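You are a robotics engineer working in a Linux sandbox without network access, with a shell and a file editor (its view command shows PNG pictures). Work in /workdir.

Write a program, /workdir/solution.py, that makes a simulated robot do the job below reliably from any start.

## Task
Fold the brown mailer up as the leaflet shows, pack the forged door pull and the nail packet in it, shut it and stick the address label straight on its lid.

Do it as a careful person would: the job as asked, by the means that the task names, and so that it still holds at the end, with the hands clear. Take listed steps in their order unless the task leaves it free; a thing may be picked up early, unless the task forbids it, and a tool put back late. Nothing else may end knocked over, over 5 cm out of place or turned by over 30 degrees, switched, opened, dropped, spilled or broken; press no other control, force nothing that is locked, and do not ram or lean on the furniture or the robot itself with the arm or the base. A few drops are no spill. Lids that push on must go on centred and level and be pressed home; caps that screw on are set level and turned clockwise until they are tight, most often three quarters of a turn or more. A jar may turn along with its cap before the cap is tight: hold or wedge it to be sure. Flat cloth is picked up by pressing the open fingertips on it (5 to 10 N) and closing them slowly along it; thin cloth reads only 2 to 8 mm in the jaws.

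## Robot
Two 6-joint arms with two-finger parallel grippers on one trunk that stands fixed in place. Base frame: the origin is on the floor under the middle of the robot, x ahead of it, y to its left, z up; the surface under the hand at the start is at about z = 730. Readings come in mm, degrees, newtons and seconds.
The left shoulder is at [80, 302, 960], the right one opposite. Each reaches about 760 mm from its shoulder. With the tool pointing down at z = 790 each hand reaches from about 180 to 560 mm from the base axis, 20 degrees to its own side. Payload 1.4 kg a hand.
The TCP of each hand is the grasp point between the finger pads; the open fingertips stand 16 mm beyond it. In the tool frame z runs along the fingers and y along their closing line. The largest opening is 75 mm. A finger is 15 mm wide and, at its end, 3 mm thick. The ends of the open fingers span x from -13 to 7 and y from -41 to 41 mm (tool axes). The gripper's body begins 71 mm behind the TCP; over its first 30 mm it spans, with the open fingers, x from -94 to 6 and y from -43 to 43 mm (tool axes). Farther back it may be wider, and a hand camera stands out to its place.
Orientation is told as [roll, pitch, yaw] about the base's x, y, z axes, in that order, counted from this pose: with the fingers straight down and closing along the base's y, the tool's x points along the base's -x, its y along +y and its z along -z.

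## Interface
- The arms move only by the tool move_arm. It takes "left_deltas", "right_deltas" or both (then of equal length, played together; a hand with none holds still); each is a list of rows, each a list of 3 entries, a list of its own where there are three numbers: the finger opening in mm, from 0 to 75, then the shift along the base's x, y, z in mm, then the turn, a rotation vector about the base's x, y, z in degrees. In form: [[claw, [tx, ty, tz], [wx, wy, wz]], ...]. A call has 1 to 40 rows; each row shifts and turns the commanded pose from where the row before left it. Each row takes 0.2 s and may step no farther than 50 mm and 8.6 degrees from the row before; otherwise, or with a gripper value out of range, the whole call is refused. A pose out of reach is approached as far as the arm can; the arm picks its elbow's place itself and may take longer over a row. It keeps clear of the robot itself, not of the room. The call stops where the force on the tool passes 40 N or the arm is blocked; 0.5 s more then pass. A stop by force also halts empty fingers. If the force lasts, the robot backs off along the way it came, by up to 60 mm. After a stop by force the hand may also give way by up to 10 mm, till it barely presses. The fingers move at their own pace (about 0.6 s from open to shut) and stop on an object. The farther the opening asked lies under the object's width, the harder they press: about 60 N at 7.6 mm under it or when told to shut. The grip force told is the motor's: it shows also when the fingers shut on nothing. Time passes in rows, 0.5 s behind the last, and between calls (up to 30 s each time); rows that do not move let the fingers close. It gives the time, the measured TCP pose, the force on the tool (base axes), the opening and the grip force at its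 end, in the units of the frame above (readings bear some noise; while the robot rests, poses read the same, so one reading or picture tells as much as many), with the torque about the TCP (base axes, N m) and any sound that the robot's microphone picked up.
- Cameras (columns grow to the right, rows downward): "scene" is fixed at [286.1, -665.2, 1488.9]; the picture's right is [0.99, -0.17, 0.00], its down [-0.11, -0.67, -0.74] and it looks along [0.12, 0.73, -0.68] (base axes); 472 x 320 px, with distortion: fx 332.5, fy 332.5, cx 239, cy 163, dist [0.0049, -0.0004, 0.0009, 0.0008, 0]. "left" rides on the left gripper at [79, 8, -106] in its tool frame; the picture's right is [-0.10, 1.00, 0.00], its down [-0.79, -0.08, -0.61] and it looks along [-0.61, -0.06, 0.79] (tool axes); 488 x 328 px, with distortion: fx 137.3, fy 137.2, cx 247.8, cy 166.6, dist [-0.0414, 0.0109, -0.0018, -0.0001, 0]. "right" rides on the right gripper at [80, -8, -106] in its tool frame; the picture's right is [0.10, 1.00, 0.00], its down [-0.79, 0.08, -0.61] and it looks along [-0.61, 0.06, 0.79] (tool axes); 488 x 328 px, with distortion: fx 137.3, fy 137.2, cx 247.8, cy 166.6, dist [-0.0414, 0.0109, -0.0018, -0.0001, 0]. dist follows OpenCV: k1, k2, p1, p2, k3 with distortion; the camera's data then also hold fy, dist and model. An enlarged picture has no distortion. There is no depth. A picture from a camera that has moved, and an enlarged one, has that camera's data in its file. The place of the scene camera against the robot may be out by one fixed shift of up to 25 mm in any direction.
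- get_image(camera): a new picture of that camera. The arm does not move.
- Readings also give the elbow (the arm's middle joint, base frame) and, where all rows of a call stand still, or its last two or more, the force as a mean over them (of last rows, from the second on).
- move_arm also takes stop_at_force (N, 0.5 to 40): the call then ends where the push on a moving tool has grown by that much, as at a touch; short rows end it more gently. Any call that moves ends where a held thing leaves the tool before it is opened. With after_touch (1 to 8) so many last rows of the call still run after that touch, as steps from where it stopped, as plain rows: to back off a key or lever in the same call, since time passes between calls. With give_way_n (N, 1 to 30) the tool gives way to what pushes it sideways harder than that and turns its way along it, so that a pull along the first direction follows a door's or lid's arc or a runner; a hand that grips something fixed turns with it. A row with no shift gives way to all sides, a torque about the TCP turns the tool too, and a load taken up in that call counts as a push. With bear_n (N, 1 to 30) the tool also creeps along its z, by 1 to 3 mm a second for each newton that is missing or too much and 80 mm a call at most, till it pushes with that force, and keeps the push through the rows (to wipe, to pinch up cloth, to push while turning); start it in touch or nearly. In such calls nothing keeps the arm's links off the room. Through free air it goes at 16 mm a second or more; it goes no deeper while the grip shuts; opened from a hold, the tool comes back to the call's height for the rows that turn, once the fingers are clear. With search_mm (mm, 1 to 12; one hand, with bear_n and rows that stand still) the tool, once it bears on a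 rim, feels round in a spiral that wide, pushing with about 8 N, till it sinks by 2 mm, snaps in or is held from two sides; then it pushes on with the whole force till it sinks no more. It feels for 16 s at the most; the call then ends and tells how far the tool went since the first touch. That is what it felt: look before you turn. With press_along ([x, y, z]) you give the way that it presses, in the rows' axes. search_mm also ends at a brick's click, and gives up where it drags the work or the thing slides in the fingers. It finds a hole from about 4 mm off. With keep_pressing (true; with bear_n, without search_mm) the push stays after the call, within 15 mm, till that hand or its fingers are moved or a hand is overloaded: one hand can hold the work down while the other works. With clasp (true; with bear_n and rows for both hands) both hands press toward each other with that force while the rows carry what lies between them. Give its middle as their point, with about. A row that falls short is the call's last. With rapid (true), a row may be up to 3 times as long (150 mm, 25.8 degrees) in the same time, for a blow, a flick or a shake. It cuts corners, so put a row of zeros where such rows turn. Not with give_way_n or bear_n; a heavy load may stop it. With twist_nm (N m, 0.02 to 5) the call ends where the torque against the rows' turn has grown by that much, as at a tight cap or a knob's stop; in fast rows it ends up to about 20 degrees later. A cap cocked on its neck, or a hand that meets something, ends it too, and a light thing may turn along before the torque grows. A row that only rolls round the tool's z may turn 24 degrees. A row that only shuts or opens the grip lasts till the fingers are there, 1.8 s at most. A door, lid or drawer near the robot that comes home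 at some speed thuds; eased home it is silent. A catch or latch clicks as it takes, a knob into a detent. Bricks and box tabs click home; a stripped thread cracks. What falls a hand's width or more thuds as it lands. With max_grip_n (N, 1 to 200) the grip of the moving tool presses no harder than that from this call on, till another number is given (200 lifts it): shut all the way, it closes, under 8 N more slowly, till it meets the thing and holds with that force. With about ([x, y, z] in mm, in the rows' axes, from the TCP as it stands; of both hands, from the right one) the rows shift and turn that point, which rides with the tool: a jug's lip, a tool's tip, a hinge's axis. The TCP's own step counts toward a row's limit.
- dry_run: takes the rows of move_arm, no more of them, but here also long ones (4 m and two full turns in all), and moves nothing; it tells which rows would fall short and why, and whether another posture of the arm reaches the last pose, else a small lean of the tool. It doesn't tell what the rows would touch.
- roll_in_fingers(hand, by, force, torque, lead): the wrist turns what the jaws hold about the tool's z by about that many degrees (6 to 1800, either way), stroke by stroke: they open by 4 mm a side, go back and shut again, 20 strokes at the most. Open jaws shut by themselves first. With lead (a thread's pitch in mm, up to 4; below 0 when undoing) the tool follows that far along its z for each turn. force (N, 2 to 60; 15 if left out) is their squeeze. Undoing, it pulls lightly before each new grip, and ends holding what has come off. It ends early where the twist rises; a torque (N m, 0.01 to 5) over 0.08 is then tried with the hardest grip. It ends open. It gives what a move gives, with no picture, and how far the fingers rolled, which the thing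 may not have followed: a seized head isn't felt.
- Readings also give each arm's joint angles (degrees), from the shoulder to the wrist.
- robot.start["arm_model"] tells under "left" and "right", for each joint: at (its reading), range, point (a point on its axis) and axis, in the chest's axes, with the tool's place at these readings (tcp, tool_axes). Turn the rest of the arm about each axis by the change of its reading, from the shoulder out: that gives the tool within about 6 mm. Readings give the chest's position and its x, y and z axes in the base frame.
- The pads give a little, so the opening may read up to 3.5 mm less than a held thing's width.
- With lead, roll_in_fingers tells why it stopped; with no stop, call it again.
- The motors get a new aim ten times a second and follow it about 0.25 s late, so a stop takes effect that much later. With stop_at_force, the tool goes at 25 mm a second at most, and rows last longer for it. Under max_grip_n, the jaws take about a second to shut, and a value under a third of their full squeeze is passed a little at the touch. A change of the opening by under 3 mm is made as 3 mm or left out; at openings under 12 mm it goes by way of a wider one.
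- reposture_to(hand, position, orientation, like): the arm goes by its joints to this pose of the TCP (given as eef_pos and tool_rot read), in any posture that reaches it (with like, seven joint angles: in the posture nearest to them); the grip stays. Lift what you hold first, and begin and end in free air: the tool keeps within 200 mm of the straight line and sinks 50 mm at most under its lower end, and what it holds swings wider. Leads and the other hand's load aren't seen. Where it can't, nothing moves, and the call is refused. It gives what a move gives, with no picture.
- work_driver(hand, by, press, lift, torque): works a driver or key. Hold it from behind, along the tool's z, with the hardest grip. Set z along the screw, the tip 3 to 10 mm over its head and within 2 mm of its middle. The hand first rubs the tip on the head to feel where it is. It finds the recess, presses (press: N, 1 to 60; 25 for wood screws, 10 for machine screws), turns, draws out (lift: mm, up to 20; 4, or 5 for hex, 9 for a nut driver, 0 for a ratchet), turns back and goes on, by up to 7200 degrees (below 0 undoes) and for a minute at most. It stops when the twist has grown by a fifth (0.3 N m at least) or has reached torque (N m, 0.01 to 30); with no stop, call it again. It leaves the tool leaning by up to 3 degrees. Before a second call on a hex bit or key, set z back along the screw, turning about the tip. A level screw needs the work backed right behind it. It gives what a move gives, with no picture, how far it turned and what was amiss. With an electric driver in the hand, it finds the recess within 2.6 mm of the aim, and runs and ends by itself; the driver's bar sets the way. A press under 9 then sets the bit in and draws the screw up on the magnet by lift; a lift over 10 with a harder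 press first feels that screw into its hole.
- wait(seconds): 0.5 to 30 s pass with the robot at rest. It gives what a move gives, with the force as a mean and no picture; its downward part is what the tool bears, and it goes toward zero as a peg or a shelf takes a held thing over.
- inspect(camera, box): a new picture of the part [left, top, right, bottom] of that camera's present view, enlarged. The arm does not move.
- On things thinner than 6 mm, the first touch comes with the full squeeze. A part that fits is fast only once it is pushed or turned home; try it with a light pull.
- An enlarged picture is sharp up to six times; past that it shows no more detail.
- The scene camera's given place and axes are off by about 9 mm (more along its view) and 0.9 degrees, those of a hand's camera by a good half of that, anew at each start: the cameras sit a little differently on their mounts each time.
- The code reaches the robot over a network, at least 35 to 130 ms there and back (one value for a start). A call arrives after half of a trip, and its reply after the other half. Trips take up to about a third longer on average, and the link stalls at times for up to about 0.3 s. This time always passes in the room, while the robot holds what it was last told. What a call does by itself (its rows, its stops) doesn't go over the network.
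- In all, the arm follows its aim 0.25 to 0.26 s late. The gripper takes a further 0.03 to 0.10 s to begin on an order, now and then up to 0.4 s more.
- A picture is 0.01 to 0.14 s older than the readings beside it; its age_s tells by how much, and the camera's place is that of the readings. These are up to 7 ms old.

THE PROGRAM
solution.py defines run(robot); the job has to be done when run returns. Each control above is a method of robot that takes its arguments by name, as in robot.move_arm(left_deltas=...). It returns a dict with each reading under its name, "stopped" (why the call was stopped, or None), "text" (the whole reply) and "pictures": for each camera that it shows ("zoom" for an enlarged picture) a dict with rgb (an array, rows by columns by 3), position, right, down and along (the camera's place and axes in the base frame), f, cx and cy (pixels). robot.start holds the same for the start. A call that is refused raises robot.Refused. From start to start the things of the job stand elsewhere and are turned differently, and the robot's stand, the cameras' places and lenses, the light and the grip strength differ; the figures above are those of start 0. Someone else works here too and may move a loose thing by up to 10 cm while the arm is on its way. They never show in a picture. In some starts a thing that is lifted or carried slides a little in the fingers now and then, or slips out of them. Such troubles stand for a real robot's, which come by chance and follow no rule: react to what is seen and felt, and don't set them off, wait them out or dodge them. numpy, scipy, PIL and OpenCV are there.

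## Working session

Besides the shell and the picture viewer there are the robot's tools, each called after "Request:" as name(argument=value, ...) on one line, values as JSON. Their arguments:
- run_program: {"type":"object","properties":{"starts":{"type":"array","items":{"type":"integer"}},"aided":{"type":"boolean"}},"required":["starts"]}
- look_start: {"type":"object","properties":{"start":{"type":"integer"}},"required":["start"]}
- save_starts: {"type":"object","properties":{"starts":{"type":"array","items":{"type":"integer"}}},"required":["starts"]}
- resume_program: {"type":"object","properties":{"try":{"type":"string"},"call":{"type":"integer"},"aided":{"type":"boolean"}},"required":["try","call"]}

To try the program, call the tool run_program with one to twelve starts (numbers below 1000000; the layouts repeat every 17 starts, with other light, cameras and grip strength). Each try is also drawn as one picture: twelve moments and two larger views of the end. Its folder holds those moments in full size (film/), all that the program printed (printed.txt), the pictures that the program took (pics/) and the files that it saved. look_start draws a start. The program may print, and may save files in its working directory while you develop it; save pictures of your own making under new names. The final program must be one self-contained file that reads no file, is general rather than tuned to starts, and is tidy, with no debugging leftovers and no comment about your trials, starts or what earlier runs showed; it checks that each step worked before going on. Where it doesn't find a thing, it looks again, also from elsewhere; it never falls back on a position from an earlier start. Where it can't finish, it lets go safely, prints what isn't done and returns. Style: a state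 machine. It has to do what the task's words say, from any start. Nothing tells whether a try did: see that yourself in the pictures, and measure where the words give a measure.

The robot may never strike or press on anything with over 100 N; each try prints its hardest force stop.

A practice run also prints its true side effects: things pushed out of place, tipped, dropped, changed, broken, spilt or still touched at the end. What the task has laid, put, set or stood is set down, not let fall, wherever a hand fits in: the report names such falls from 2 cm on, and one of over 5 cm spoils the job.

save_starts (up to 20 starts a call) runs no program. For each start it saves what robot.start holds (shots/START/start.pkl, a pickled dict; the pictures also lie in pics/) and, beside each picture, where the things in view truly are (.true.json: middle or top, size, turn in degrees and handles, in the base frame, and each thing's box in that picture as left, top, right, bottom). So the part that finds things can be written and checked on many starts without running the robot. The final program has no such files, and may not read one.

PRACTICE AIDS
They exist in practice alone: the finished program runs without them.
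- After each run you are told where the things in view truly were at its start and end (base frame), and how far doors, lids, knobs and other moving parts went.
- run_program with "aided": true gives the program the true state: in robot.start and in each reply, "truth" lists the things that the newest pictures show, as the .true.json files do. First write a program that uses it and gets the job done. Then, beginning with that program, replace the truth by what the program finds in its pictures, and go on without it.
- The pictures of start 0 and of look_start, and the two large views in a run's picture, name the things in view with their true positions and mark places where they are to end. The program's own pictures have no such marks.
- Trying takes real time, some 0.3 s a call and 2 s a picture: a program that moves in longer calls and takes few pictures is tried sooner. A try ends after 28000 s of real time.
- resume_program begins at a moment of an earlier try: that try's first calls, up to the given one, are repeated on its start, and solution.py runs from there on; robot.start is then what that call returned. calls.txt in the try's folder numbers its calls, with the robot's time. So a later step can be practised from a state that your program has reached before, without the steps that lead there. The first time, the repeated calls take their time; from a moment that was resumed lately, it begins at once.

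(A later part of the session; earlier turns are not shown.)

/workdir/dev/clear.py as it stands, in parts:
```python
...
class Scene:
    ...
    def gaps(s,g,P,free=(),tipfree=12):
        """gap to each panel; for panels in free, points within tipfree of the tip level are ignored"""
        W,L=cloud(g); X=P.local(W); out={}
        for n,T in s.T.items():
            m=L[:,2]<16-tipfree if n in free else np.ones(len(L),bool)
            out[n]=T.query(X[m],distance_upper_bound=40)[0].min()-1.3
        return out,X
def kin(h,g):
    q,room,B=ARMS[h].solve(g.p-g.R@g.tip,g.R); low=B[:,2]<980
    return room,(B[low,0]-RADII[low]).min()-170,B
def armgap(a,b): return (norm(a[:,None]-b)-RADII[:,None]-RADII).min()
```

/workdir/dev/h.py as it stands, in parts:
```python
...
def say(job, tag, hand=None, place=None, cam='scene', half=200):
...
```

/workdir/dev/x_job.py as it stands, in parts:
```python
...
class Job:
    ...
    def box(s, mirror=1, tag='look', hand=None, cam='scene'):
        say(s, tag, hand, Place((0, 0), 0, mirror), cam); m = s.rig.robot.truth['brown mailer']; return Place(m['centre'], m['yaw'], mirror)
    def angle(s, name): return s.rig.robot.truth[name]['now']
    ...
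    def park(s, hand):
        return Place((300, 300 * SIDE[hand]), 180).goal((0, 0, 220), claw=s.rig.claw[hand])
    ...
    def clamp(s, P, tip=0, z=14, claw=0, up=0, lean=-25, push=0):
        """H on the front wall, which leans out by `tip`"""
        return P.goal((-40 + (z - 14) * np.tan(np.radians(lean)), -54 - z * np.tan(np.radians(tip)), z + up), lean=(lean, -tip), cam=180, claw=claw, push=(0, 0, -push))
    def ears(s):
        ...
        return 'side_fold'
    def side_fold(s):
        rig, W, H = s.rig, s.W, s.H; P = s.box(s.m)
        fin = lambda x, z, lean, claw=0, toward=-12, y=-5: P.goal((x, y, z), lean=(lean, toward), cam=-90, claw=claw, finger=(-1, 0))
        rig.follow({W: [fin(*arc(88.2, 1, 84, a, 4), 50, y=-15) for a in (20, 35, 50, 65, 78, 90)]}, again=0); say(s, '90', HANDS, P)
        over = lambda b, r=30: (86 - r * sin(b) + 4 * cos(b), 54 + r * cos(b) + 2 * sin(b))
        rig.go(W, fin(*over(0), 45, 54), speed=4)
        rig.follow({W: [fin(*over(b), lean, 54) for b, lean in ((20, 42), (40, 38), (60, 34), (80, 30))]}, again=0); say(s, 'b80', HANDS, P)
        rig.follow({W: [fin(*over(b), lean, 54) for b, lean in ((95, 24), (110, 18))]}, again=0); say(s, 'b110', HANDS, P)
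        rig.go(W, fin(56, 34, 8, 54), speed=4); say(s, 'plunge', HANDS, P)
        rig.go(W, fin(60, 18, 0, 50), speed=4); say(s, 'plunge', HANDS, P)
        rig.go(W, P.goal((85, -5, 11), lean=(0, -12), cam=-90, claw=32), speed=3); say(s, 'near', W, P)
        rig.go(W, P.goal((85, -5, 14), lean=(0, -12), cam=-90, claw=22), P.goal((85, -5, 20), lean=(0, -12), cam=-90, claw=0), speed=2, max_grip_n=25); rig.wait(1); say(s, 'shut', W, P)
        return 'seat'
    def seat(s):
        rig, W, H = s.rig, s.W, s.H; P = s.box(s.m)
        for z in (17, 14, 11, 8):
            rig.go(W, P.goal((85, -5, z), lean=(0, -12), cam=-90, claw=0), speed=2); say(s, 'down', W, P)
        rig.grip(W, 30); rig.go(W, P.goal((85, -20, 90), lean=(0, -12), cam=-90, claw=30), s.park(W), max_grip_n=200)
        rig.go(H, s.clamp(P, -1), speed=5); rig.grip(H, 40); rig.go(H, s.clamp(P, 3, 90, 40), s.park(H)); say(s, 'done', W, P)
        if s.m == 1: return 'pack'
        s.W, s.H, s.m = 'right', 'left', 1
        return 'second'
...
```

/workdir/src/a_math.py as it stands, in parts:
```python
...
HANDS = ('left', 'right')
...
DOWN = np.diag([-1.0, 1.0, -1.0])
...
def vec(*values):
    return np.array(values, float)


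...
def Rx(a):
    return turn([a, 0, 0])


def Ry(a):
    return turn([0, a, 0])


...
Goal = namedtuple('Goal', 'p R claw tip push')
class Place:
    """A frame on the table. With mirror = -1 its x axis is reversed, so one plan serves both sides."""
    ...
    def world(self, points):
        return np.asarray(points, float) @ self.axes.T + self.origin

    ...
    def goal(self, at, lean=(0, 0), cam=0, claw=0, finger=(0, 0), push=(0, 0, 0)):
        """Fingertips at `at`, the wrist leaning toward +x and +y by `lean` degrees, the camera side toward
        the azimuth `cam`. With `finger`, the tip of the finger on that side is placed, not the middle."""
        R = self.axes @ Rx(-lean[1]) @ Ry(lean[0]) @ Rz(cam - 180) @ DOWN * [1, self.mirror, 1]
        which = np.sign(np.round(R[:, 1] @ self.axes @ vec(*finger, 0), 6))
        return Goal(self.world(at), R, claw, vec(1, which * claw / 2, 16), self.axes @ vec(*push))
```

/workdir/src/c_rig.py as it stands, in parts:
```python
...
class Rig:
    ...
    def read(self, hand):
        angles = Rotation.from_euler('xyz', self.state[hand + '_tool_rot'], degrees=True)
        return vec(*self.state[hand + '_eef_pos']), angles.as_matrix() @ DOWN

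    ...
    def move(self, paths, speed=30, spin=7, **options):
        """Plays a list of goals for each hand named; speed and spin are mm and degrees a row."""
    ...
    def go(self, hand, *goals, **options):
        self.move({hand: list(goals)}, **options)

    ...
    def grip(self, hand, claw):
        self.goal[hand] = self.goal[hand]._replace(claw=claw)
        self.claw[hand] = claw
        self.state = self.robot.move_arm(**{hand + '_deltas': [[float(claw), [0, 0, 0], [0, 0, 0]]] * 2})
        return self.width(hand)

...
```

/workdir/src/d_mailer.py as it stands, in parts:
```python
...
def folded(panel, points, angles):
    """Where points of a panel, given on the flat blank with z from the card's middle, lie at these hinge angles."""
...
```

```bash
cd /workdir; python3 - <<'E'
s=open('dev/x_job.py').read()
old=s[s.index("    def seat(s):"):s.index("        if s.m == 1: return 'pack'")]
new='''    def wing_grip(s, P, back, way, claw, out=0):
        at = folded('lid', (-86 - out * .77, 140 + out * .64, 0), {'back': back, 'lid': way - back})
        R = P.axes @ Rx(way - 90) @ Ry(-50) @ DOWN * [1, P.mirror, 1]
        return Goal(P.world(at), R, claw, vec(1, 0, 16), np.zeros(3))
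    def seat(s):
        rig, W, H = s.rig, s.W, s.H; P = s.box(s.m)
        rig.go(W, P.goal((85, -5, 15), lean=(0, -12), cam=-90, claw=0), speed=2)
        rig.go(H, s.clamp(P, -1), speed=5); rig.grip(H, 40); rig.go(H, s.clamp(P, 3, 90, 40), s.wing_grip(P, 78, 74, 60, 90)); say(s, 'out', HANDS, P)
        rig.go(H, s.wing_grip(P, 80, 74, 60), speed=15); rig.grip(H, 0); say(s, 'wing', HANDS, P)
        rig.go(H, s.wing_grip(P, 93, 76, 0), speed=3); say(s, 'up', HANDS, P)
        for z in (12, 9):
            rig.go(W, P.goal((85, -5, z), lean=(0, -12), cam=-90, claw=0), speed=2); say(s, 'down', W, P)
        rig.go(W, P.goal((85, -5, 14), lean=(0, -12), cam=-90, claw=0), speed=2)
        rig.grip(W, 30); say(s, 'open', W, P)
        rig.grip(H, 50); rig.move({W: [P.goal((85, -20, 90), lean=(0, -12), cam=-90, claw=30), s.park(W)], H: [s.wing_grip(P, 85, 76, 50, 90), s.park(H)]}, max_grip_n=200); say(s, 'done', W, P)
'''
s=s.replace(old,new)
open('dev/x_job.py','w').write(s)
E
STOP=second ./b 046_start9 164; python3 dev/mock2.py 2>&1 | tail -20
```

```text
 []
mock 185 calls 259 s
```

Request:
resume_program(try="046_start9", call=164, aided=true)

```text
start 9: the program ran to its end; ended at 262 s after 21 calls; force stops 0; side effects: pc box front is still touched; pc box left side is still touched; pc box left inner is still touched; picture: runs/047_start9/film.png
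truly, at the start (base frame, mm): brown mailer middle [415.0, 78.0, 731.0], turned -111.0 degrees; forged door pull middle [519.0, 365.0, 744.0], turned 118.0 degrees; brown mailer inside top [419.0, 77.0, 733.0], turned -111.0 degrees; nail packet middle [407.0, 354.0, 739.0], turned 157.0 degrees; address label middle [586.0, -218.0, 805.0], turned -87.0 degrees; brown mailer left front ear middle [381.0, 207.0, 731.0], turned to -0.0 degrees (shut 90.0, open 0.0); brown mailer right front ear middle [303.0, 5.0, 731.0], turned to -0.0 degrees (shut 90.0, open 0.0); brown mailer left inner wall middle [477.0, 238.0, 731.0], turned to 0.0 degrees (shut 90.0, open 0.0); brown mailer right inner wall middle [353.0, -82.0, 731.0], turned to 0.0 degrees (shut 90.0, open 0.0); brown mailer left wall top middle [466.0, 211.0, 731.0], turned to 0.0 degrees (shut 90.0, open 0.0); brown mailer right wall top middle [363.0, -55.0, 731.0], turned to 0.0 degrees (shut 90.0, open 0.0); brown mailer left outer wall middle [456.0, 184.0, 731.0], turned to -0.0 degrees (shut 90.0, open 0.0); brown mailer right outer wall middle [374.0, -28.0, 731.0], turned to -0.0 degrees (shut 90.0, open 0.0); brown mailer front wall middle [341.0, 107.0, 731.0], turned to 0.0 degrees (shut 90.0, open 0.0); brown mailer right back ear middle [449.0, -51.0, 731.0], turned to 0.0 degrees (shut 90.0, open 0.0); brown mailer left back ear middle [527.0, 151.0, 731.0], turned to 0.0 degrees (shut 90.0, open 0.0)
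truly, at the end (base frame, mm): brown mailer middle [255.0, 247.0, 908.0], turned -112.0 degrees; forged door pull middle [519.0, 365.0, 744.0], turned 118.0 degrees; brown mailer inside top [258.0, 247.0, 905.0], turned -112.0 degrees; nail packet middle [407.0, 354.0, 739.0], turned 157.0 degrees; address label middle [586.0, -218.0, 805.0], turned -87.0 degrees; brown mailer left front ear middle [293.0, 306.0, 975.0], turned to 88.8 degrees (shut 90.0, open 0.0); brown mailer left outer wall middle [308.0, 315.0, 944.0], turned to 87.2 degrees (shut 90.0, open 0.0); brown mailer left inner wall middle [311.0, 293.0, 942.0], turned to 100.8 degrees (shut 90.0, open 0.0); brown mailer left wall top middle [331.0, 301.0, 954.0], turned to 42.5 degrees (shut 90.0, open 0.0); brown mailer left back ear middle [324.0, 314.0, 913.0], turned to 88.8 degrees (shut 90.0, open 0.0); brown mailer front wall middle [249.0, 229.0, 969.0], turned to 80.1 degrees (shut 90.0, open 0.0); brown mailer back wall middle [302.0, 242.0, 866.0], turned to 80.1 degrees (shut 90.0, open 0.0); brown mailer left lid wing middle [407.0, 294.0, 904.0], turned to -1.3 degrees (shut 90.0, open 0.0); brown mailer lid middle [372.0, 210.0, 876.0], turned to -5.5 degrees (shut 90.0, open 0.0); brown mailer right front ear middle [210.0, 134.0, 937.0], turned to -0.7 degrees (shut 90.0, open 0.0); brown mailer tuck flap middle [439.0, 180.0, 887.0], turned to 6.5 degrees (shut 90.0, open 0.0)
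truly, parts that move: brown mailer left front ear turns from 90 (shut) to 0 (open) degrees: -0 at the start, -0 to 90.1 on the way, 88.8 at the end; brown mailer right front ear turns from 90 (shut) to 0 (open) degrees: -0 at the start, -0.8 to -0 on the way, -0.7 at the end; brown mailer left inner wall turns from 90 (shut) to 0 (open) degrees: 0 at the start, 0 to 123.4 on the way, 100.8 at the end; brown mailer right inner wall turns from 90 (shut) to 0 (open) degrees: 0 at the start, 0 to 0 on the way, 0 at the end; brown mailer left wall top turns from 90 (shut) to 0 (open) degrees: 0 at the start, 0 to 66.5 on the way, 42.5 at the end; brown mailer right wall top turns from 90 (shut) to 0 (open) degrees: 0 at the start, 0 to 1.3 on the way, 1.3 at the end; brown mailer left outer wall turns from 90 (shut) to 0 (open) degrees: -0 at the start, -0 to 90.6 on the way, 87.2 at the end; brown mailer right outer wall turns from 90 (shut) to 0 (open) degrees: -0 at the start, -0 to 1.1 on the way, 1 at the end
== seat @164
#165 239s look | lfe90 liw123 lwt52 low90 fw92 rbe-5 lbe90 bw78 tf11 l-4 [396, 51, 734] -89 2
#170 246s out l[83.3 -5.1 14.5][84 -7 14] F[ 1 -2  0] g8.7 r[-159.   100.2  137.6][-159   98  137] F[ 1 -5  1] g60.0 | lfe90 liw121 lwt58 low90 fw92 rbe-5 lbe90 bw81 tf11 l-8 [396, 53, 733] -89 1
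#173 250s wing l[83.5 -4.6 14.3][84 -6 14] F[ 1 -1  1] g8.7 r[-89.   68.5  86.6][-89  67  87] F[ 0 -2  2] g2.0 | lfe90 liw121 lwt58 low90 fw92 rbe-5 lbe90 bw81 tf11 l-8 [398, 53, 733] -88 1
#175 251s up l[84.1 -3.3 13.9][85 -5 13] F[ 1 -2 -1] g8.7 r[-88.2  69.9  85.4][-88  76  87] F[-1 11 -1] g2.0 | lfe90 liw120 lwt59 low90 fw92 rbe-5 lbe90 bw81 tf11 l-6 [389, 55, 732] -91 
#177 252s down l[85.  -3.6 12.8][87 -7 12] F[ 4 -6  6] g8.7 | lfe90 liw120 lwt59 low90 fw92 rbe-5 lbe90 bw81 tf11 l-6 [389, 55, 732] -91 
#179 253s down l[85.1 -3.9 12.3][86 -7 13] F[ 3 -7 13] g8.7 | lfe90 liw120 lwt59 low90 fw92 rbe-5 lbe90 bw81 tf11 l-6 [389, 55, 732] -91 
#182 256s open l[81.1 -4.4 13.4][79 -1 15] F[-2  3  1] g29.6 | lfe89 liw110 lwt51 low89 fw83 rbe-5 lbe89 rlw-3 bw80 tf11 l-5 [389, 58, 732] -92 
#185 262s done l[ 69.6  21.8 216.8][ 69  21 216] F[-1  0 -3] g29.9 | lfe89 liw101 lwt42 low87 fw80 rbe-5 lbe89 rlw-3 bw80 tf6 l-6 [256, 247, 908] -112 69
== second @185
```

```bash
cd /workdir; python3 - <<'E'
s=open('dev/x_job.py').read()
i=s.index("    def side_fold(s):")
t=s[i:].replace("(85, -5,","(85, -14,").replace("lean=(0, -12)","lean=(0, -24)").replace("toward=-12, y=-5","toward=-24, y=-14")
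t=t.replace("""        rig.go(H, s.clamp(P, -1), speed=5); rig.grip(H, 40); rig.go(H, s.clamp(P, 3, 90, 40), s.wing_grip(P, 78""","""        for z in (12, 9):
            rig.go(W, P.goal((85, -14, z), lean=(0, -24), cam=-90, claw=0), speed=2); say(s, 'down', W, P)
        rig.go(W, P.goal((85, -14, 15), lean=(0, -24), cam=-90, claw=0), speed=2)
        rig.go(H, s.clamp(P, -1), speed=5); rig.grip(H, 40); rig.go(H, s.clamp(P, 3, 90, 40), s.wing_grip(P, 78""")
open('dev/x_job.py','w').write(s[:i]+t)
E
STOP=second ./b 046_start9 144; python3 dev/mock2.py 2>&1 | tail -20
```

```text
 []
mock 190 calls 261 s
```

Request:
resume_program(try="046_start9", call=144, aided=true)

```text
start 9: the program ran to its end; ended at 264 s after 46 calls; force stops 0; side effects: pc box front is still touched; pc box left side is still touched; pc box left inner is still touched; picture: runs/048_start9/film.png
truly, at the start (base frame, mm): brown mailer middle [415.0, 78.0, 731.0], turned -111.0 degrees; forged door pull middle [519.0, 365.0, 744.0], turned 118.0 degrees; brown mailer inside top [419.0, 77.0, 733.0], turned -111.0 degrees; nail packet middle [407.0, 354.0, 739.0], turned 157.0 degrees; address label middle [586.0, -218.0, 805.0], turned -87.0 degrees; brown mailer left front ear middle [381.0, 207.0, 731.0], turned to -0.0 degrees (shut 90.0, open 0.0); brown mailer right front ear middle [303.0, 5.0, 731.0], turned to -0.0 degrees (shut 90.0, open 0.0); brown mailer left inner wall middle [477.0, 238.0, 731.0], turned to 0.0 degrees (shut 90.0, open 0.0); brown mailer right inner wall middle [353.0, -82.0, 731.0], turned to 0.0 degrees (shut 90.0, open 0.0); brown mailer left wall top middle [466.0, 211.0, 731.0], turned to 0.0 degrees (shut 90.0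, open 0.0); brown mailer right wall top middle [363.0, -55.0, 731.0], turned to 0.0 degrees (shut 90.0, open 0.0); brown mailer left outer wall middle [456.0, 184.0, 731.0], turned to -0.0 degrees (shut 90.0, open 0.0); brown mailer right outer wall middle [374.0, -28.0, 731.0], turned to -0.0 degrees (shut 90.0, open 0.0); brown mailer front wall middle [341.0, 107.0, 731.0], turned to 0.0 degrees (shut 90.0, open 0.0); brown mailer right back ear middle [449.0, -51.0, 731.0], turned to 0.0 degrees (shut 90.0, open 0.0); brown mailer left back ear middle [527.0, 151.0, 731.0], turned to 0.0 degrees (shut 90.0, open 0.0)
truly, at the end (base frame, mm): brown mailer middle [253.0, 250.0, 908.0], turned -116.0 degrees; forged door pull middle [519.0, 365.0, 744.0], turned 118.0 degrees; brown mailer inside top [256.0, 249.0, 905.0], turned -116.0 degrees; nail packet middle [407.0, 354.0, 739.0], turned 157.0 degrees; address label middle [586.0, -218.0, 805.0], turned -87.0 degrees; brown mailer left front ear middle [294.0, 306.0, 974.0], turned to 88.8 degrees (shut 90.0, open 0.0); brown mailer left outer wall middle [310.0, 313.0, 944.0], turned to 87.0 degrees (shut 90.0, open 0.0); brown mailer left inner wall middle [311.0, 291.0, 943.0], turned to 100.4 degrees (shut 90.0, open 0.0); brown mailer left wall top middle [332.0, 298.0, 954.0], turned to 42.8 degrees (shut 90.0, open 0.0); brown mailer left back ear middle [326.0, 312.0, 913.0], turned to 88.8 degrees (shut 90.0, open 0.0); brown mailer front wall middle [245.0, 232.0, 968.0], turned to 80.9 degrees (shut 90.0, open 0.0); brown mailer back wall middle [300.0, 242.0, 866.0], turned to 80.9 degrees (shut 90.0, open 0.0); brown mailer left lid wing middle [407.0, 286.0, 908.0], turned to -1.3 degrees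 (shut 90.0, open 0.0); brown mailer lid middle [367.0, 205.0, 879.0], turned to -4.0 degrees (shut 90.0, open 0.0); brown mailer right front ear middle [200.0, 139.0, 934.0], turned to -0.7 degrees (shut 90.0, open 0.0); brown mailer tuck flap middle [429.0, 169.0, 894.0], turned to 10.8 degrees (shut 90.0, open 0.0)
truly, parts that move: brown mailer left front ear turns from 90 (shut) to 0 (open) degrees: -0 at the start, -0 to 90.1 on the way, 88.8 at the end; brown mailer right front ear turns from 90 (shut) to 0 (open) degrees: -0 at the start, -0.8 to -0 on the way, -0.7 at the end; brown mailer left inner wall turns from 90 (shut) to 0 (open) degrees: 0 at the start, 0 to 123.3 on the way, 100.4 at the end; brown mailer right inner wall turns from 90 (shut) to 0 (open) degrees: 0 at the start, 0 to 0 on the way, 0 at the end; brown mailer left wall top turns from 90 (shut) to 0 (open) degrees: 0 at the start, 0 to 64.9 on the way, 42.8 at the end; brown mailer right wall top turns from 90 (shut) to 0 (open) degrees: 0 at the start, 0 to 1.3 on the way, 1.3 at the end; brown mailer left outer wall turns from 90 (shut) to 0 (open) degrees: -0 at the start, -0 to 90.6 on the way, 87 at the end; brown mailer right outer wall turns from 90 (shut) to 0 (open) degrees: -0 at the start, -0 to 1.1 on the way, 1 at the end
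| lfe90 liw14 lwt62 low90 fw90 rbe-5 lbe98 bw76 tf11 l-4 [396, 51, 731] -89 
#155 232s b110 l[ 51.  -16.   49.1][ 51 -17  49] F[ 2 -1  2] g53.6 r[-42.9 -56.5  12.3][-39 -53  17] F[-1 -1 17] g2.0 | lfe90 liw40 lwt65 low90 fw90 rbe-5 lbe100 bw76 tf11 l-4 [396, 51, 731] -89 
#157 233s plunge l[ 48.7 -12.6  39. ][ 50 -15  38] F[ 2 -4  4] g53.6 r[-42.9 -56.5  12.3][-38 -53  17] F[-1 -2 19] g2.0 | lfe89 liw58 lwt62 low89 fw90 rbe-5 lbe94 bw76 tf11 l-4 [396, 51, 731] -89 
#159 234s plunge l[ 52.8 -10.1  21.8][ 53 -11  22] F[ 2 -3  5] g49.6 r[-42.9 -56.5  12.3][-38 -53  17] F[-1 -1 18] g2.0 | lfe89 liw86 lwt57 low88 fw90 rbe-5 lbe89 bw76 tf11 l-4 [396, 51, 731] -89 
#161 236s near l[75.1 -9.3 15.5][73 -7 17] F[-2 -1  7] g31.9 | lfe89 liw98 lwt53 low88 fw90 rbe-5 lbe89 bw77 tf11 l-4 [396, 51, 731] -89 
#164 239s shut l[ 82.5 -10.3  18.2][ 82 -10  18] F[-3  3 -9] g11.3 | lfe90 liw123 lwt52 low90 fw92 rbe-5 lbe90 bw79 tf11 l-4 [395, 52, 734] -89 2
== seat @164
#165 239s look | lfe90 liw123 lwt52 low90 fw92 rbe-5 lbe90 bw79 tf11 l-4 [395, 52, 734] -89 2
#168 241s down l[ 84.2 -11.   15.5][82 -8 18] F[-1  0  8] g9.0 | lfe90 liw122 lwt56 low91 fw92 rbe-5 lbe90 bw80 tf11 l-4 [395, 52, 733] -89 2
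#170 242s down l[ 84.3 -11.   14.6][82 -7 18] F[ 0 -3 17] g8.7 | lfe90 liw122 lwt58 low90 fw92 rbe-5 lbe90 bw80 tf11 l-4 [395, 52, 733] -89 1
#175 249s out l[ 82.7 -11.2  15.5][81 -9 17] F[-2  2  0] g8.7 r[-158.6   99.7  136.9][-158   96  136] F[ 1 -7  0] g60.0 | lfe90 liw120 lwt59 low90 fw92 rbe-5 lbe90 bw81 tf11 l-4 [395, 54, 732] -89 1
#178 252s wing l[83.  -9.9 15.5][82 -8 17] F[-2  2  0] g8.7 r[-89.5  70.   84.9][-89  71  86] F[0 2 3] g2.0 | lfe90 liw120 lwt59 low90 fw92 rbe-5 lbe90 bw81 tf11 l-8 [395, 54, 732] -88 1
#180 254s up l[ 82.9 -10.1  15.3][82 -9 16] F[0 2 0] g8.7 r[-89.3  66.7  84.9][-89  72  87] F[0 8 0] g2.0 | lfe90 liw120 lwt60 low90 fw92 rbe-5 lbe90 bw81 tf11 l-3 [393, 55, 732] -89 
#182 255s down l[ 83.2 -10.6  14.6][82 -8 16] F[1 0 7] g8.7 | lfe90 liw120 lwt60 low90 fw92 rbe-5 lbe90 bw81 tf11 l-3 [393, 55, 731] -89 
#184 256s down l[ 83.3 -10.4  13.7][ 84 -11  14] F[ 4 -7 16] g8.7 | lfe90 liw120 lwt60 low90 fw92 rbe-5 lbe90 bw81 tf11 l-3 [393, 55, 731] -89 
#187 258s open l[80.2 -9.8 14.9][ 81 -11  14] F[ 1 -1  1] g29.6 | lfe89 liw109 lwt53 low89 fw83 rbe-5 lbe89 bw81 tf11 l-4 [391, 57, 732] -90 
#190 264s done l[ 68.9  20.6 220.1][ 67  17 219] F[-3 -5 -3] g29.9 | lfe89 liw100 lwt43 low87 fw81 rbe-5 lbe89 bw81 tf11 l-4 [253, 250, 908] -116 69
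== second @190
```

```bash
cd /workdir; python3 - <<'E'
s=open('dev/x_job.py').read()
old=s[s.index("    def seat(s):"):s.index("        if s.m == 1: return 'pack'")]
new='''    def seat(s):
        rig, W, H = s.rig, s.W, s.H; P = s.box(s.m)
        at = lambda z, claw: P.goal((85, -14, z), lean=(0, -24), cam=-90, claw=claw)
        rig.go(W, at(22, 14), speed=2); say(s, 'loose', W, P)
        rig.go(W, at(18, 14), speed=2); say(s, 'loose', W, P)
        rig.go(W, at(18, 0), speed=2, max_grip_n=10); say(s, 'light', W, P)
        for z in (14, 10, 6, 3):
            rig.go(W, at(z, 0), speed=2); say(s, 'down', W, P)
        rig.go(W, at(10, 0), speed=2)
        rig.grip(W, 20); say(s, 'open', W, P)
        return 'second'
'''
s=s.replace(old,new)
open('dev/x_job.py','w').write(s)
E
STOP=second ./b 048_start9 164; python3 dev/mock2.py 2>&1 | tail -20
```

```text
 []
mock 182 calls 249 s
```

Request:
resume_program(try="048_start9", call=164, aided=true)

```text
start 9: the program ran to its end; ended at 250 s after 18 calls; force stops 0; side effects: pc box front is still touched; pc box left inner is still touched; picture: runs/049_start9/film.png
truly, at the start (base frame, mm): brown mailer middle [415.0, 78.0, 731.0], turned -111.0 degrees; forged door pull middle [519.0, 365.0, 744.0], turned 118.0 degrees; brown mailer inside top [419.0, 77.0, 733.0], turned -111.0 degrees; nail packet middle [407.0, 354.0, 739.0], turned 157.0 degrees; address label middle [586.0, -218.0, 805.0], turned -87.0 degrees; brown mailer left front ear middle [381.0, 207.0, 731.0], turned to -0.0 degrees (shut 90.0, open 0.0); brown mailer right front ear middle [303.0, 5.0, 731.0], turned to -0.0 degrees (shut 90.0, open 0.0); brown mailer left inner wall middle [477.0, 238.0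, 731.0], turned to 0.0 degrees (shut 90.0, open 0.0); brown mailer right inner wall middle [353.0, -82.0, 731.0], turned to 0.0 degrees (shut 90.0, open 0.0); brown mailer left wall top middle [466.0, 211.0, 731.0], turned to 0.0 degrees (shut 90.0, open 0.0); brown mailer right wall top middle [363.0, -55.0, 731.0], turned to 0.0 degrees (shut 90.0, open 0.0); brown mailer left outer wall middle [456.0, 184.0, 731.0], turned to -0.0 degrees (shut 90.0, open 0.0); brown mailer right outer wall middle [374.0, -28.0, 731.0], turned to -0.0 degrees (shut 90.0, open 0.0); brown mailer front wall middle [341.0, 107.0, 731.0], turned to 0.0 degrees (shut 90.0, open 0.0); brown mailer right back ear middle [449.0, -51.0, 731.0], turned to 0.0 degrees (shut 90.0, open 0.0); brown mailer left back ear middle [527.0, 151.0, 731.0], turned to 0.0 degrees (shut 90.0, open 0.0)
truly, at the end (base frame, mm): brown mailer middle [395.0, 52.0, 732.0], turned -89.0 degrees; forged door pull middle [519.0, 365.0, 744.0], turned 118.0 degrees; brown mailer inside top [399.0, 52.0, 733.0], turned -89.0 degrees; nail packet middle [407.0, 354.0, 739.0], turned 157.0 degrees; address label middle [586.0, -218.0, 805.0], turned -87.0 degrees; brown mailer left outer wall middle [393.0, 141.0, 757.0], turned to 89.9 degrees (shut 90.0, open 0.0); brown mailer left front ear middle [363.0, 137.0, 756.0], turned to 89.5 degrees (shut 90.0, open 0.0); brown mailer left inner wall middle [393.0, 131.0, 762.0], turned to 115.9 degrees (shut 90.0, open 0.0); brown mailer left wall top middle [393.0, 138.0, 785.0], turned to 56.0 degrees (shut 90.0, open 0.0); brown mailer front wall middle [341.0, 51.0, 757.0], turned to 90.3 degrees (shut 90.0, open 0.0); brown mailer left back ear middle [428.0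, 138.0, 759.0], turned to 89.5 degrees (shut 90.0, open 0.0); brown mailer right front ear middle [343.0, -57.0, 756.0], turned to -0.7 degrees (shut 90.0, open 0.0); brown mailer right outer wall middle [397.0, -62.0, 732.0], turned to 1.0 degrees (shut 90.0, open 0.0); brown mailer back wall middle [453.0, 53.0, 757.0], turned to 81.1 degrees (shut 90.0, open 0.0); brown mailer right wall top middle [398.0, -91.0, 733.0], turned to 1.3 degrees (shut 90.0, open 0.0); brown mailer left lid wing middle [468.0, 149.0, 834.0], turned to -1.3 degrees (shut 90.0, open 0.0)
truly, parts that move: brown mailer left front ear turns from 90 (shut) to 0 (open) degrees: -0 at the start, -0 to 90.1 on the way, 89.5 at the end; brown mailer right front ear turns from 90 (shut) to 0 (open) degrees: -0 at the start, -0.8 to -0 on the way, -0.7 at the end; brown mailer left inner wall turns from 90 (shut) to 0 (open) degrees: 0 at the start, 0 to 123.3 on the way, 115.9 at the end; brown mailer right inner wall turns from 90 (shut) to 0 (open) degrees: 0 at the start, 0 to 0 on the way, 0 at the end; brown mailer left wall top turns from 90 (shut) to 0 (open) degrees: 0 at the start, 0 to 64.9 on the way, 56 at the end; brown mailer right wall top turns from 90 (shut) to 0 (open) degrees: 0 at the start, 0 to 1.3 on the way, 1.3 at the end; brown mailer left outer wall turns from 90 (shut) to 0 (open) degrees: -0 at the start, -0 to 90.6 on the way, 89.9 at the end; brown mailer right outer wall turns from 90 (shut) to 0 (open) degrees: -0 at the start, -0 to 1.1 on the way, 1 at the end
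== seat @164
#165 239s look | lfe90 liw123 lwt52 low90 fw92 rbe-5 lbe90 bw79 tf11 l-4 [395, 52, 734] -89 2
#167 240s loose l[ 80.9 -10.6  20.4][79 -8 21] F[-4  5 -6] g15.4 | lfe90 liw123 lwt45 low90 fw91 rbe-5 lbe90 bw79 tf11 l-4 [395, 52, 733] -89 1
#169 242s loose l[ 82.  -10.7  19.4][81 -9 20] F[-1  1  2] g14.8 | lfe90 liw122 lwt48 low90 fw91 rbe-5 lbe90 bw80 tf11 l-4 [395, 52, 732] -89 1
#171 242s light l[ 83.2 -10.4  18.9][81 -8 21] F[-2  2  1] g11.9 | lfe90 liw122 lwt51 low90 fw91 rbe-5 lbe90 bw80 tf11 l-4 [395, 52, 732] -89 1
#173 244s down l[ 84.6 -10.5  17.3][82 -7 20] F[ 0 -2 12] g9.6 | lfe90 liw122 lwt56 low90 fw90 rbe-5 lbe90 bw80 tf11 l-4 [395, 52, 732] -89 
#175 245s down l[84.8 -9.9 13.7][ 85 -10  14] F[ 3 -7 15] g9.3 | lfe90 liw121 lwt59 low90 fw90 rbe-5 lbe90 bw80 tf11 l-4 [395, 52, 731] -89 
#177 246s down l[84.7 -9.3 10.7][82 -6 14] F[ 0 -2 15] g9.0 | lfe90 liw119 lwt60 low90 fw90 rbe-5 lbe90 bw81 tf11 l-4 [395, 52, 731] -89 
#179 247s down l[84.7 -8.5  7.7][82 -5 11] F[ 0 -2 14] g9.3 | lfe90 liw119 lwt60 low90 fw90 rbe-5 lbe90 bw81 tf11 l-4 [395, 52, 731] -89 
#182 250s open l[83.3 -8.   8.9][83 -7  9] F[-1  1  0] g20.0 | lfe90 liw116 lwt56 low90 fw90 rbe-5 lbe90 bw81 tf11 l-4 [395, 52, 732] -89 
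== second @182
```

```bash
cd /workdir; python3 - <<'E'
s=open('dev/x_job.py').read()
old=s[s.index("        rig.go(W, at(22, 14), speed=2)"):s.index("        return 'second'\n        if s.m")]
new='''        for z in (12, 8, 5, 2, 0, -2):
            rig.go(W, at(z, 0), speed=2); say(s, 'down', W, P); print([s.angle(n) for n in ('left outer wall', 'left wall top', 'left inner wall', 'back wall', 'left back ear')], rig.state[W + '_grip_force'])
        rig.go(W, at(10, 0), speed=2)
        rig.grip(W, 20); say(s, 'open', W, P)
'''
s=s.replace(old,new)
open('dev/x_job.py','w').write(s)
E
STOP=second ./b 048_start9 164; python3 dev/mock2.py 2>&1 | tail -20
```

```text
 []
mock 180 calls 249 s
```

Request:
resume_program(try="048_start9", call=164, aided=true)

```text
start 9: the program ran to its end; ended at 251 s after 16 calls; force stops 0; side effects: pc box front is still touched; pc box left inner is still touched; picture: runs/050_start9/film.png
truly, at the start (base frame, mm): brown mailer middle [415.0, 78.0, 731.0], turned -111.0 degrees; forged door pull middle [519.0, 365.0, 744.0], turned 118.0 degrees; brown mailer inside top [419.0, 77.0, 733.0], turned -111.0 degrees; nail packet middle [407.0, 354.0, 739.0], turned 157.0 degrees; address label middle [586.0, -218.0, 805.0], turned -87.0 degrees; brown mailer left front ear middle [381.0, 207.0, 731.0], turned to -0.0 degrees (shut 90.0, open 0.0); brown mailer right front ear middle [303.0, 5.0, 731.0], turned to -0.0 degrees (shut 90.0, open 0.0); brown mailer left inner wall middle [477.0, 238.0, 731.0], turned to 0.0 degrees (shut 90.0, open 0.0); brown mailer right inner wall middle [353.0, -82.0, 731.0], turned to 0.0 degrees (shut 90.0, open 0.0); brown mailer left wall top middle [466.0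, 211.0, 731.0], turned to 0.0 degrees (shut 90.0, open 0.0); brown mailer right wall top middle [363.0, -55.0, 731.0], turned to 0.0 degrees (shut 90.0, open 0.0); brown mailer left outer wall middle [456.0, 184.0, 731.0], turned to -0.0 degrees (shut 90.0, open 0.0); brown mailer right outer wall middle [374.0, -28.0, 731.0], turned to -0.0 degrees (shut 90.0, open 0.0); brown mailer front wall middle [341.0, 107.0, 731.0], turned to 0.0 degrees (shut 90.0, open 0.0); brown mailer right back ear middle [449.0, -51.0, 731.0], turned to 0.0 degrees (shut 90.0, open 0.0); brown mailer left back ear middle [527.0, 151.0, 731.0], turned to 0.0 degrees (shut 90.0, open 0.0)
truly, at the end (base frame, mm): brown mailer middle [395.0, 52.0, 731.0], turned -89.0 degrees; forged door pull middle [519.0, 365.0, 744.0], turned 118.0 degrees; brown mailer inside top [399.0, 52.0, 733.0], turned -89.0 degrees; nail packet middle [407.0, 354.0, 739.0], turned 157.0 degrees; address label middle [586.0, -218.0, 805.0], turned -87.0 degrees; brown mailer left outer wall middle [394.0, 140.0, 757.0], turned to 89.8 degrees (shut 90.0, open 0.0); brown mailer left front ear middle [363.0, 137.0, 756.0], turned to 89.5 degrees (shut 90.0, open 0.0); brown mailer left inner wall middle [394.0, 131.0, 761.0], turned to 113.8 degrees (shut 90.0, open 0.0); brown mailer left wall top middle [394.0, 137.0, 784.0], turned to 57.6 degrees (shut 90.0, open 0.0); brown mailer front wall middle [341.0, 51.0, 757.0], turned to 90.2 degrees (shut 90.0, open 0.0); brown mailer left back ear middle [428.0, 138.0, 759.0], turned to 89.5 degrees (shut 90.0, open 0.0); brown mailer right front ear middle [343.0, -57.0, 756.0], turned to -0.7 degrees (shut 90.0, open 0.0); brown mailer right outer wall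 middle [397.0, -62.0, 732.0], turned to 1.0 degrees (shut 90.0, open 0.0); brown mailer back wall middle [453.0, 53.0, 757.0], turned to 81.6 degrees (shut 90.0, open 0.0); brown mailer right wall top middle [397.0, -91.0, 733.0], turned to 1.3 degrees (shut 90.0, open 0.0); brown mailer left lid wing middle [468.0, 148.0, 834.0], turned to -1.3 degrees (shut 90.0, open 0.0)
truly, parts that move: brown mailer left front ear turns from 90 (shut) to 0 (open) degrees: -0 at the start, -0 to 90 on the way, 89.5 at the end; brown mailer right front ear turns from 90 (shut) to 0 (open) degrees: -0 at the start, -0.8 to -0 on the way, -0.7 at the end; brown mailer left inner wall turns from 90 (shut) to 0 (open) degrees: 0 at the start, 0 to 123.3 on the way, 113.8 at the end; brown mailer right inner wall turns from 90 (shut) to 0 (open) degrees: 0 at the start, 0 to 0 on the way, 0 at the end; brown mailer left wall top turns from 90 (shut) to 0 (open) degrees: 0 at the start, 0 to 62.8 on the way, 57.6 at the end; brown mailer right wall top turns from 90 (shut) to 0 (open) degrees: 0 at the start, 0 to 1.3 on the way, 1.3 at the end; brown mailer left outer wall turns from 90 (shut) to 0 (open) degrees: -0 at the start, -0 to 90.6 on the way, 89.8 at the end; brown mailer right outer wall turns from 90 (shut) to 0 (open) degrees: -0 at the start, -0 to 1 on the way, 1 at the end
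== seat @164
#165 239s look | lfe90 liw123 lwt52 low90 fw92 rbe-5 lbe90 bw79 tf11 l-4 [395, 52, 734] -89 2
#167 241s down l[ 84.2 -11.2  15.4][82 -8 18] F[ 0 -1 11] g9.0 | lfe90 liw122 lwt56 low91 fw92 rbe-5 lbe90 bw80 tf11 l-4 [395, 52, 733] -89 2
[90.6, 56.2, 122.3, 79.7, 90.0] 20.4
#169 242s down l[ 84.7 -10.7  14.1][83 -8 17] F[ 2 -5 20] g8.7 | lfe90 liw121 lwt58 low90 fw92 rbe-5 lbe90 bw80 tf11 l-4 [395, 52, 732] -89 1
[90.5, 58.1, 121.3, 80.3, 90.0] 21.1
#171 244s down l[ 84.6 -10.4  12.3][81 -4 18] F[ 1 -5 29] g8.7 | lfe90 liw120 lwt59 low90 fw91 rbe-5 lbe90 bw81 tf11 l-4 [395, 52, 731] -89 
[90.5, 59.4, 120.1, 80.6, 90.0] 21.1
#173 245s down l[ 85.6 -10.9   9.6][82 -5 15] F[ 2 -6 31] g8.7 | lfe90 liw119 lwt60 low90 fw91 rbe-5 lbe90 bw81 tf11 l-4 [395, 52, 731] -89 
[90.5, 60.4, 119.1, 80.8, 90.0] 21.5
#175 246s down l[ 85.6 -11.3   8.2][84 -9 12] F[  4 -10  31] g8.7 | lfe90 liw118 lwt61 low90 fw90 rbe-5 lbe90 bw81 tf11 l-4 [395, 52, 731] -89 
[90.5, 61.1, 118.5, 81.0, 90.0] 22.1
#177 247s down l[ 85.9 -11.1   7. ][83 -7 11] F[ 2 -9 32] g9.0 | lfe90 liw118 lwt62 low90 fw90 rbe-5 lbe90 bw81 tf11 l-4 [395, 52, 731] -89 
[90.4, 62.2, 117.5, 81.3, 89.9] 22.8
#180 251s open l[83.4 -7.7 12.8][83 -9 12] F[-1 -1  0] g19.7 | lfe90 liw114 lwt58 low90 fw90 rbe-5 lbe90 bw82 tf11 l-4 [395, 52, 731] -89 
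== second @180
```

```bash
cd /workdir
cat > /tmp/e.py <<'E'
exec(open('/workdir/dev/clear.py').read())
for cx,cy in ((390,-10),(390,40),(390,110),(420,40)):
  P=Place((cx,cy),-90,-1)
  for hl in (-20,-27,-35):
    H=P.goal((-85,6,6),lean=(0,hl),cam=-90,claw=3); room,body,HB=kin('right',H)
    S=Scene({'front':91,'back':91,'lid':-12,'tuck':10,'front ear-':90,'back ear-':90})
    G,X=S.gaps(H,P); o=[]
    for wl in (-10,-18,-24,-32):
      o.append([round(armgap(kin('left',P.goal((x,-14,z),lean=(l,wl),cam=-90,claw=54,finger=(-1,0)))[2],HB)) for x,z,l in((55,52,18),(56,34,8),(60,18,0))])
    print(cx,cy,hl,round(room),round(body),round(min(G['lid'],G['wing-'])),round(G['front']),o)
E
python3 /tmp/e.py
```

```text
390 -10 -20 63 80 -1 32 [[93, 57, 32], [92, 58, 31], [92, 62, 36], [95, 73, 50]]
390 -10 -27 55 69 5 24 [[97, 62, 38], [93, 56, 30], [91, 56, 29], [90, 62, 37]]
390 -10 -35 47 58 21 15 [[100, 74, 52], [97, 63, 37], [95, 58, 30], [90, 57, 29]]
390 40 -20 68 80 -1 32 [[89, 60, 34], [86, 58, 31], [86, 62, 35], [88, 71, 47]]
390 40 -27 65 69 5 24 [[92, 66, 42], [88, 59, 32], [85, 58, 30], [84, 62, 35]]
390 40 -35 57 58 21 15 [[94, 79, 57], [91, 67, 41], [89, 61, 33], [85, 58, 30]]
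390 110 -20 58 80 -1 32 [[83, 68, 41], [79, 65, 37], [79, 66, 39], [80, 71, 48]]
390 110 -27 68 69 5 24 [[85, 75, 51], [82, 67, 40], [79, 65, 36], [77, 66, 39]]
390 110 -35 62 58 21 15 [[87, 78, 57], [84, 77, 51], [83, 70, 42], [79, 65, 37]]
420 40 -20 65 110 -1 32 [[91, 64, 38], [89, 63, 36], [88, 66, 40], [91, 76, 52]]
420 40 -27 71 99 5 24 [[94, 70, 46], [90, 63, 37], [88, 62, 35], [87, 67, 40]]
420 40 -35 63 88 21 15 [[97, 83, 61], [94, 71, 46], [92, 66, 38], [88, 63, 35]]
```

```bash
cd /workdir; cat dev/lay.py; python3 dev/lay.py; ls -t v | head -3
```

```text
import json,pickle,numpy as np,cv2
G={}
for f in('base','kin','flat'): exec(open(f'/workdir/dev/{f}.py').read(),G)
def truth(n):
    T={}
    for c in['scene','left','right']:
        for t in json.load(open(f'/workdir/shots/{n}/pics/000_{c}.true.json'))['things']: T[t['name']]=t
    return T
if __name__=='__main__':
  ims=[]
  for n in range(17):
    T=truth(n); st=pickle.load(open(f'/workdir/shots/{n}/start.pkl','rb'))
    s=0.27; Wd,H=int(1300*s),int(900*s)
    gx,gy=np.meshgrid(900-np.arange(H)/s,650-np.arange(Wd)/s,indexing='ij'); X=np.stack([gx,gy,np.full_like(gx,730)],-1)
    p=st['pictures']['scene']; uv=G['proj'](p,X).astype(np.float32); im=cv2.remap(p['rgb'],uv[...,0],uv[...,1],cv2.INTER_LINEAR)
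    px=lambda P:np.round(np.c_[(650-P[:,1])*s,(900-P[:,0])*s]).astype(np.int32)
    def poly(P,c,yaw,col): cv2.polylines(im,[px(np.array(P,float)@G['Rz'](yaw)[:2,:2].T+c[:2])],True,col,1,cv2.LINE_AA)
    rect=lambda a,b:[(-a/2,-b/2),(a/2,-b/2),(a/2,b/2),(-a/2,b/2)]
    m=T.get('brown mailer')
    if m: poly(G['OUTLINE'],np.array(m['centre']),m['yaw'],(255,255,0)); poly(rect(176,108),np.array(m['centre']),m['yaw'],(255,255,0))
    for k,col in(('forged door pull',(255,0,0)),('nail packet',(0,255,0)),('address label',(0,255,255))):
        if k in T:
            t=T[k]; poly(rect(*t['size'][:2]),np.array(t['centre']),t['yaw'],col)
            if 'label' in k: poly(np.array(rect(120,118))+[0,60],np.array(t['centre']),t['yaw'],col)
    for y in(300,-300): cv2.circle(im,tuple(px(np.array([[60,y]]))[0].tolist()),4,(255,0,255),-1)
    cv2.putText(im,f"{n} {m['centre'][:2] if m else ''} {m['yaw'] if m else ''}",(2,12),0,.42,(255,255,255),1)
    ims.append(im)
  ims+= [ims[0]*0]*3
  cv2.imwrite('/workdir/v/a.png',np.vstack([np.hstack(ims[i:i+4]) for i in range(0,20,4)])[...,::-1])
  print(truth(0)['forged door pull'],truth(0)['address label'],truth(0)['nail packet'])
{'name': 'forged door pull', 'centre': [532.0, 425.0, 744.0], 'size': [134.0, 29.0, 30.0], 'yaw': -133.0, 'tilt': 0, 'foot_top_z': [729.0, 759.0], 'box': [370, 189, 387, 211]} {'name': 'address label', 'centre': [386.0, -305.0, 805.0], 'size': [89.0, 45.0, 0.0], 'yaw': -126.0, 'tilt': 0, 'foot_top_z': [805.0, 806.0], 'box': [106, 143, 152, 178]} {'name': 'nail packet', 'centre': [419.0, 307.0, 739.0], 'size': [75.0, 36.0, 18.0], 'yaw': 31.0, 'tilt': 0, 'foot_top_z': [730.0, 748.0], 'box': [358, 161, 377, 186]}
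a.png
m.png
cal_005_start1.pkl
```

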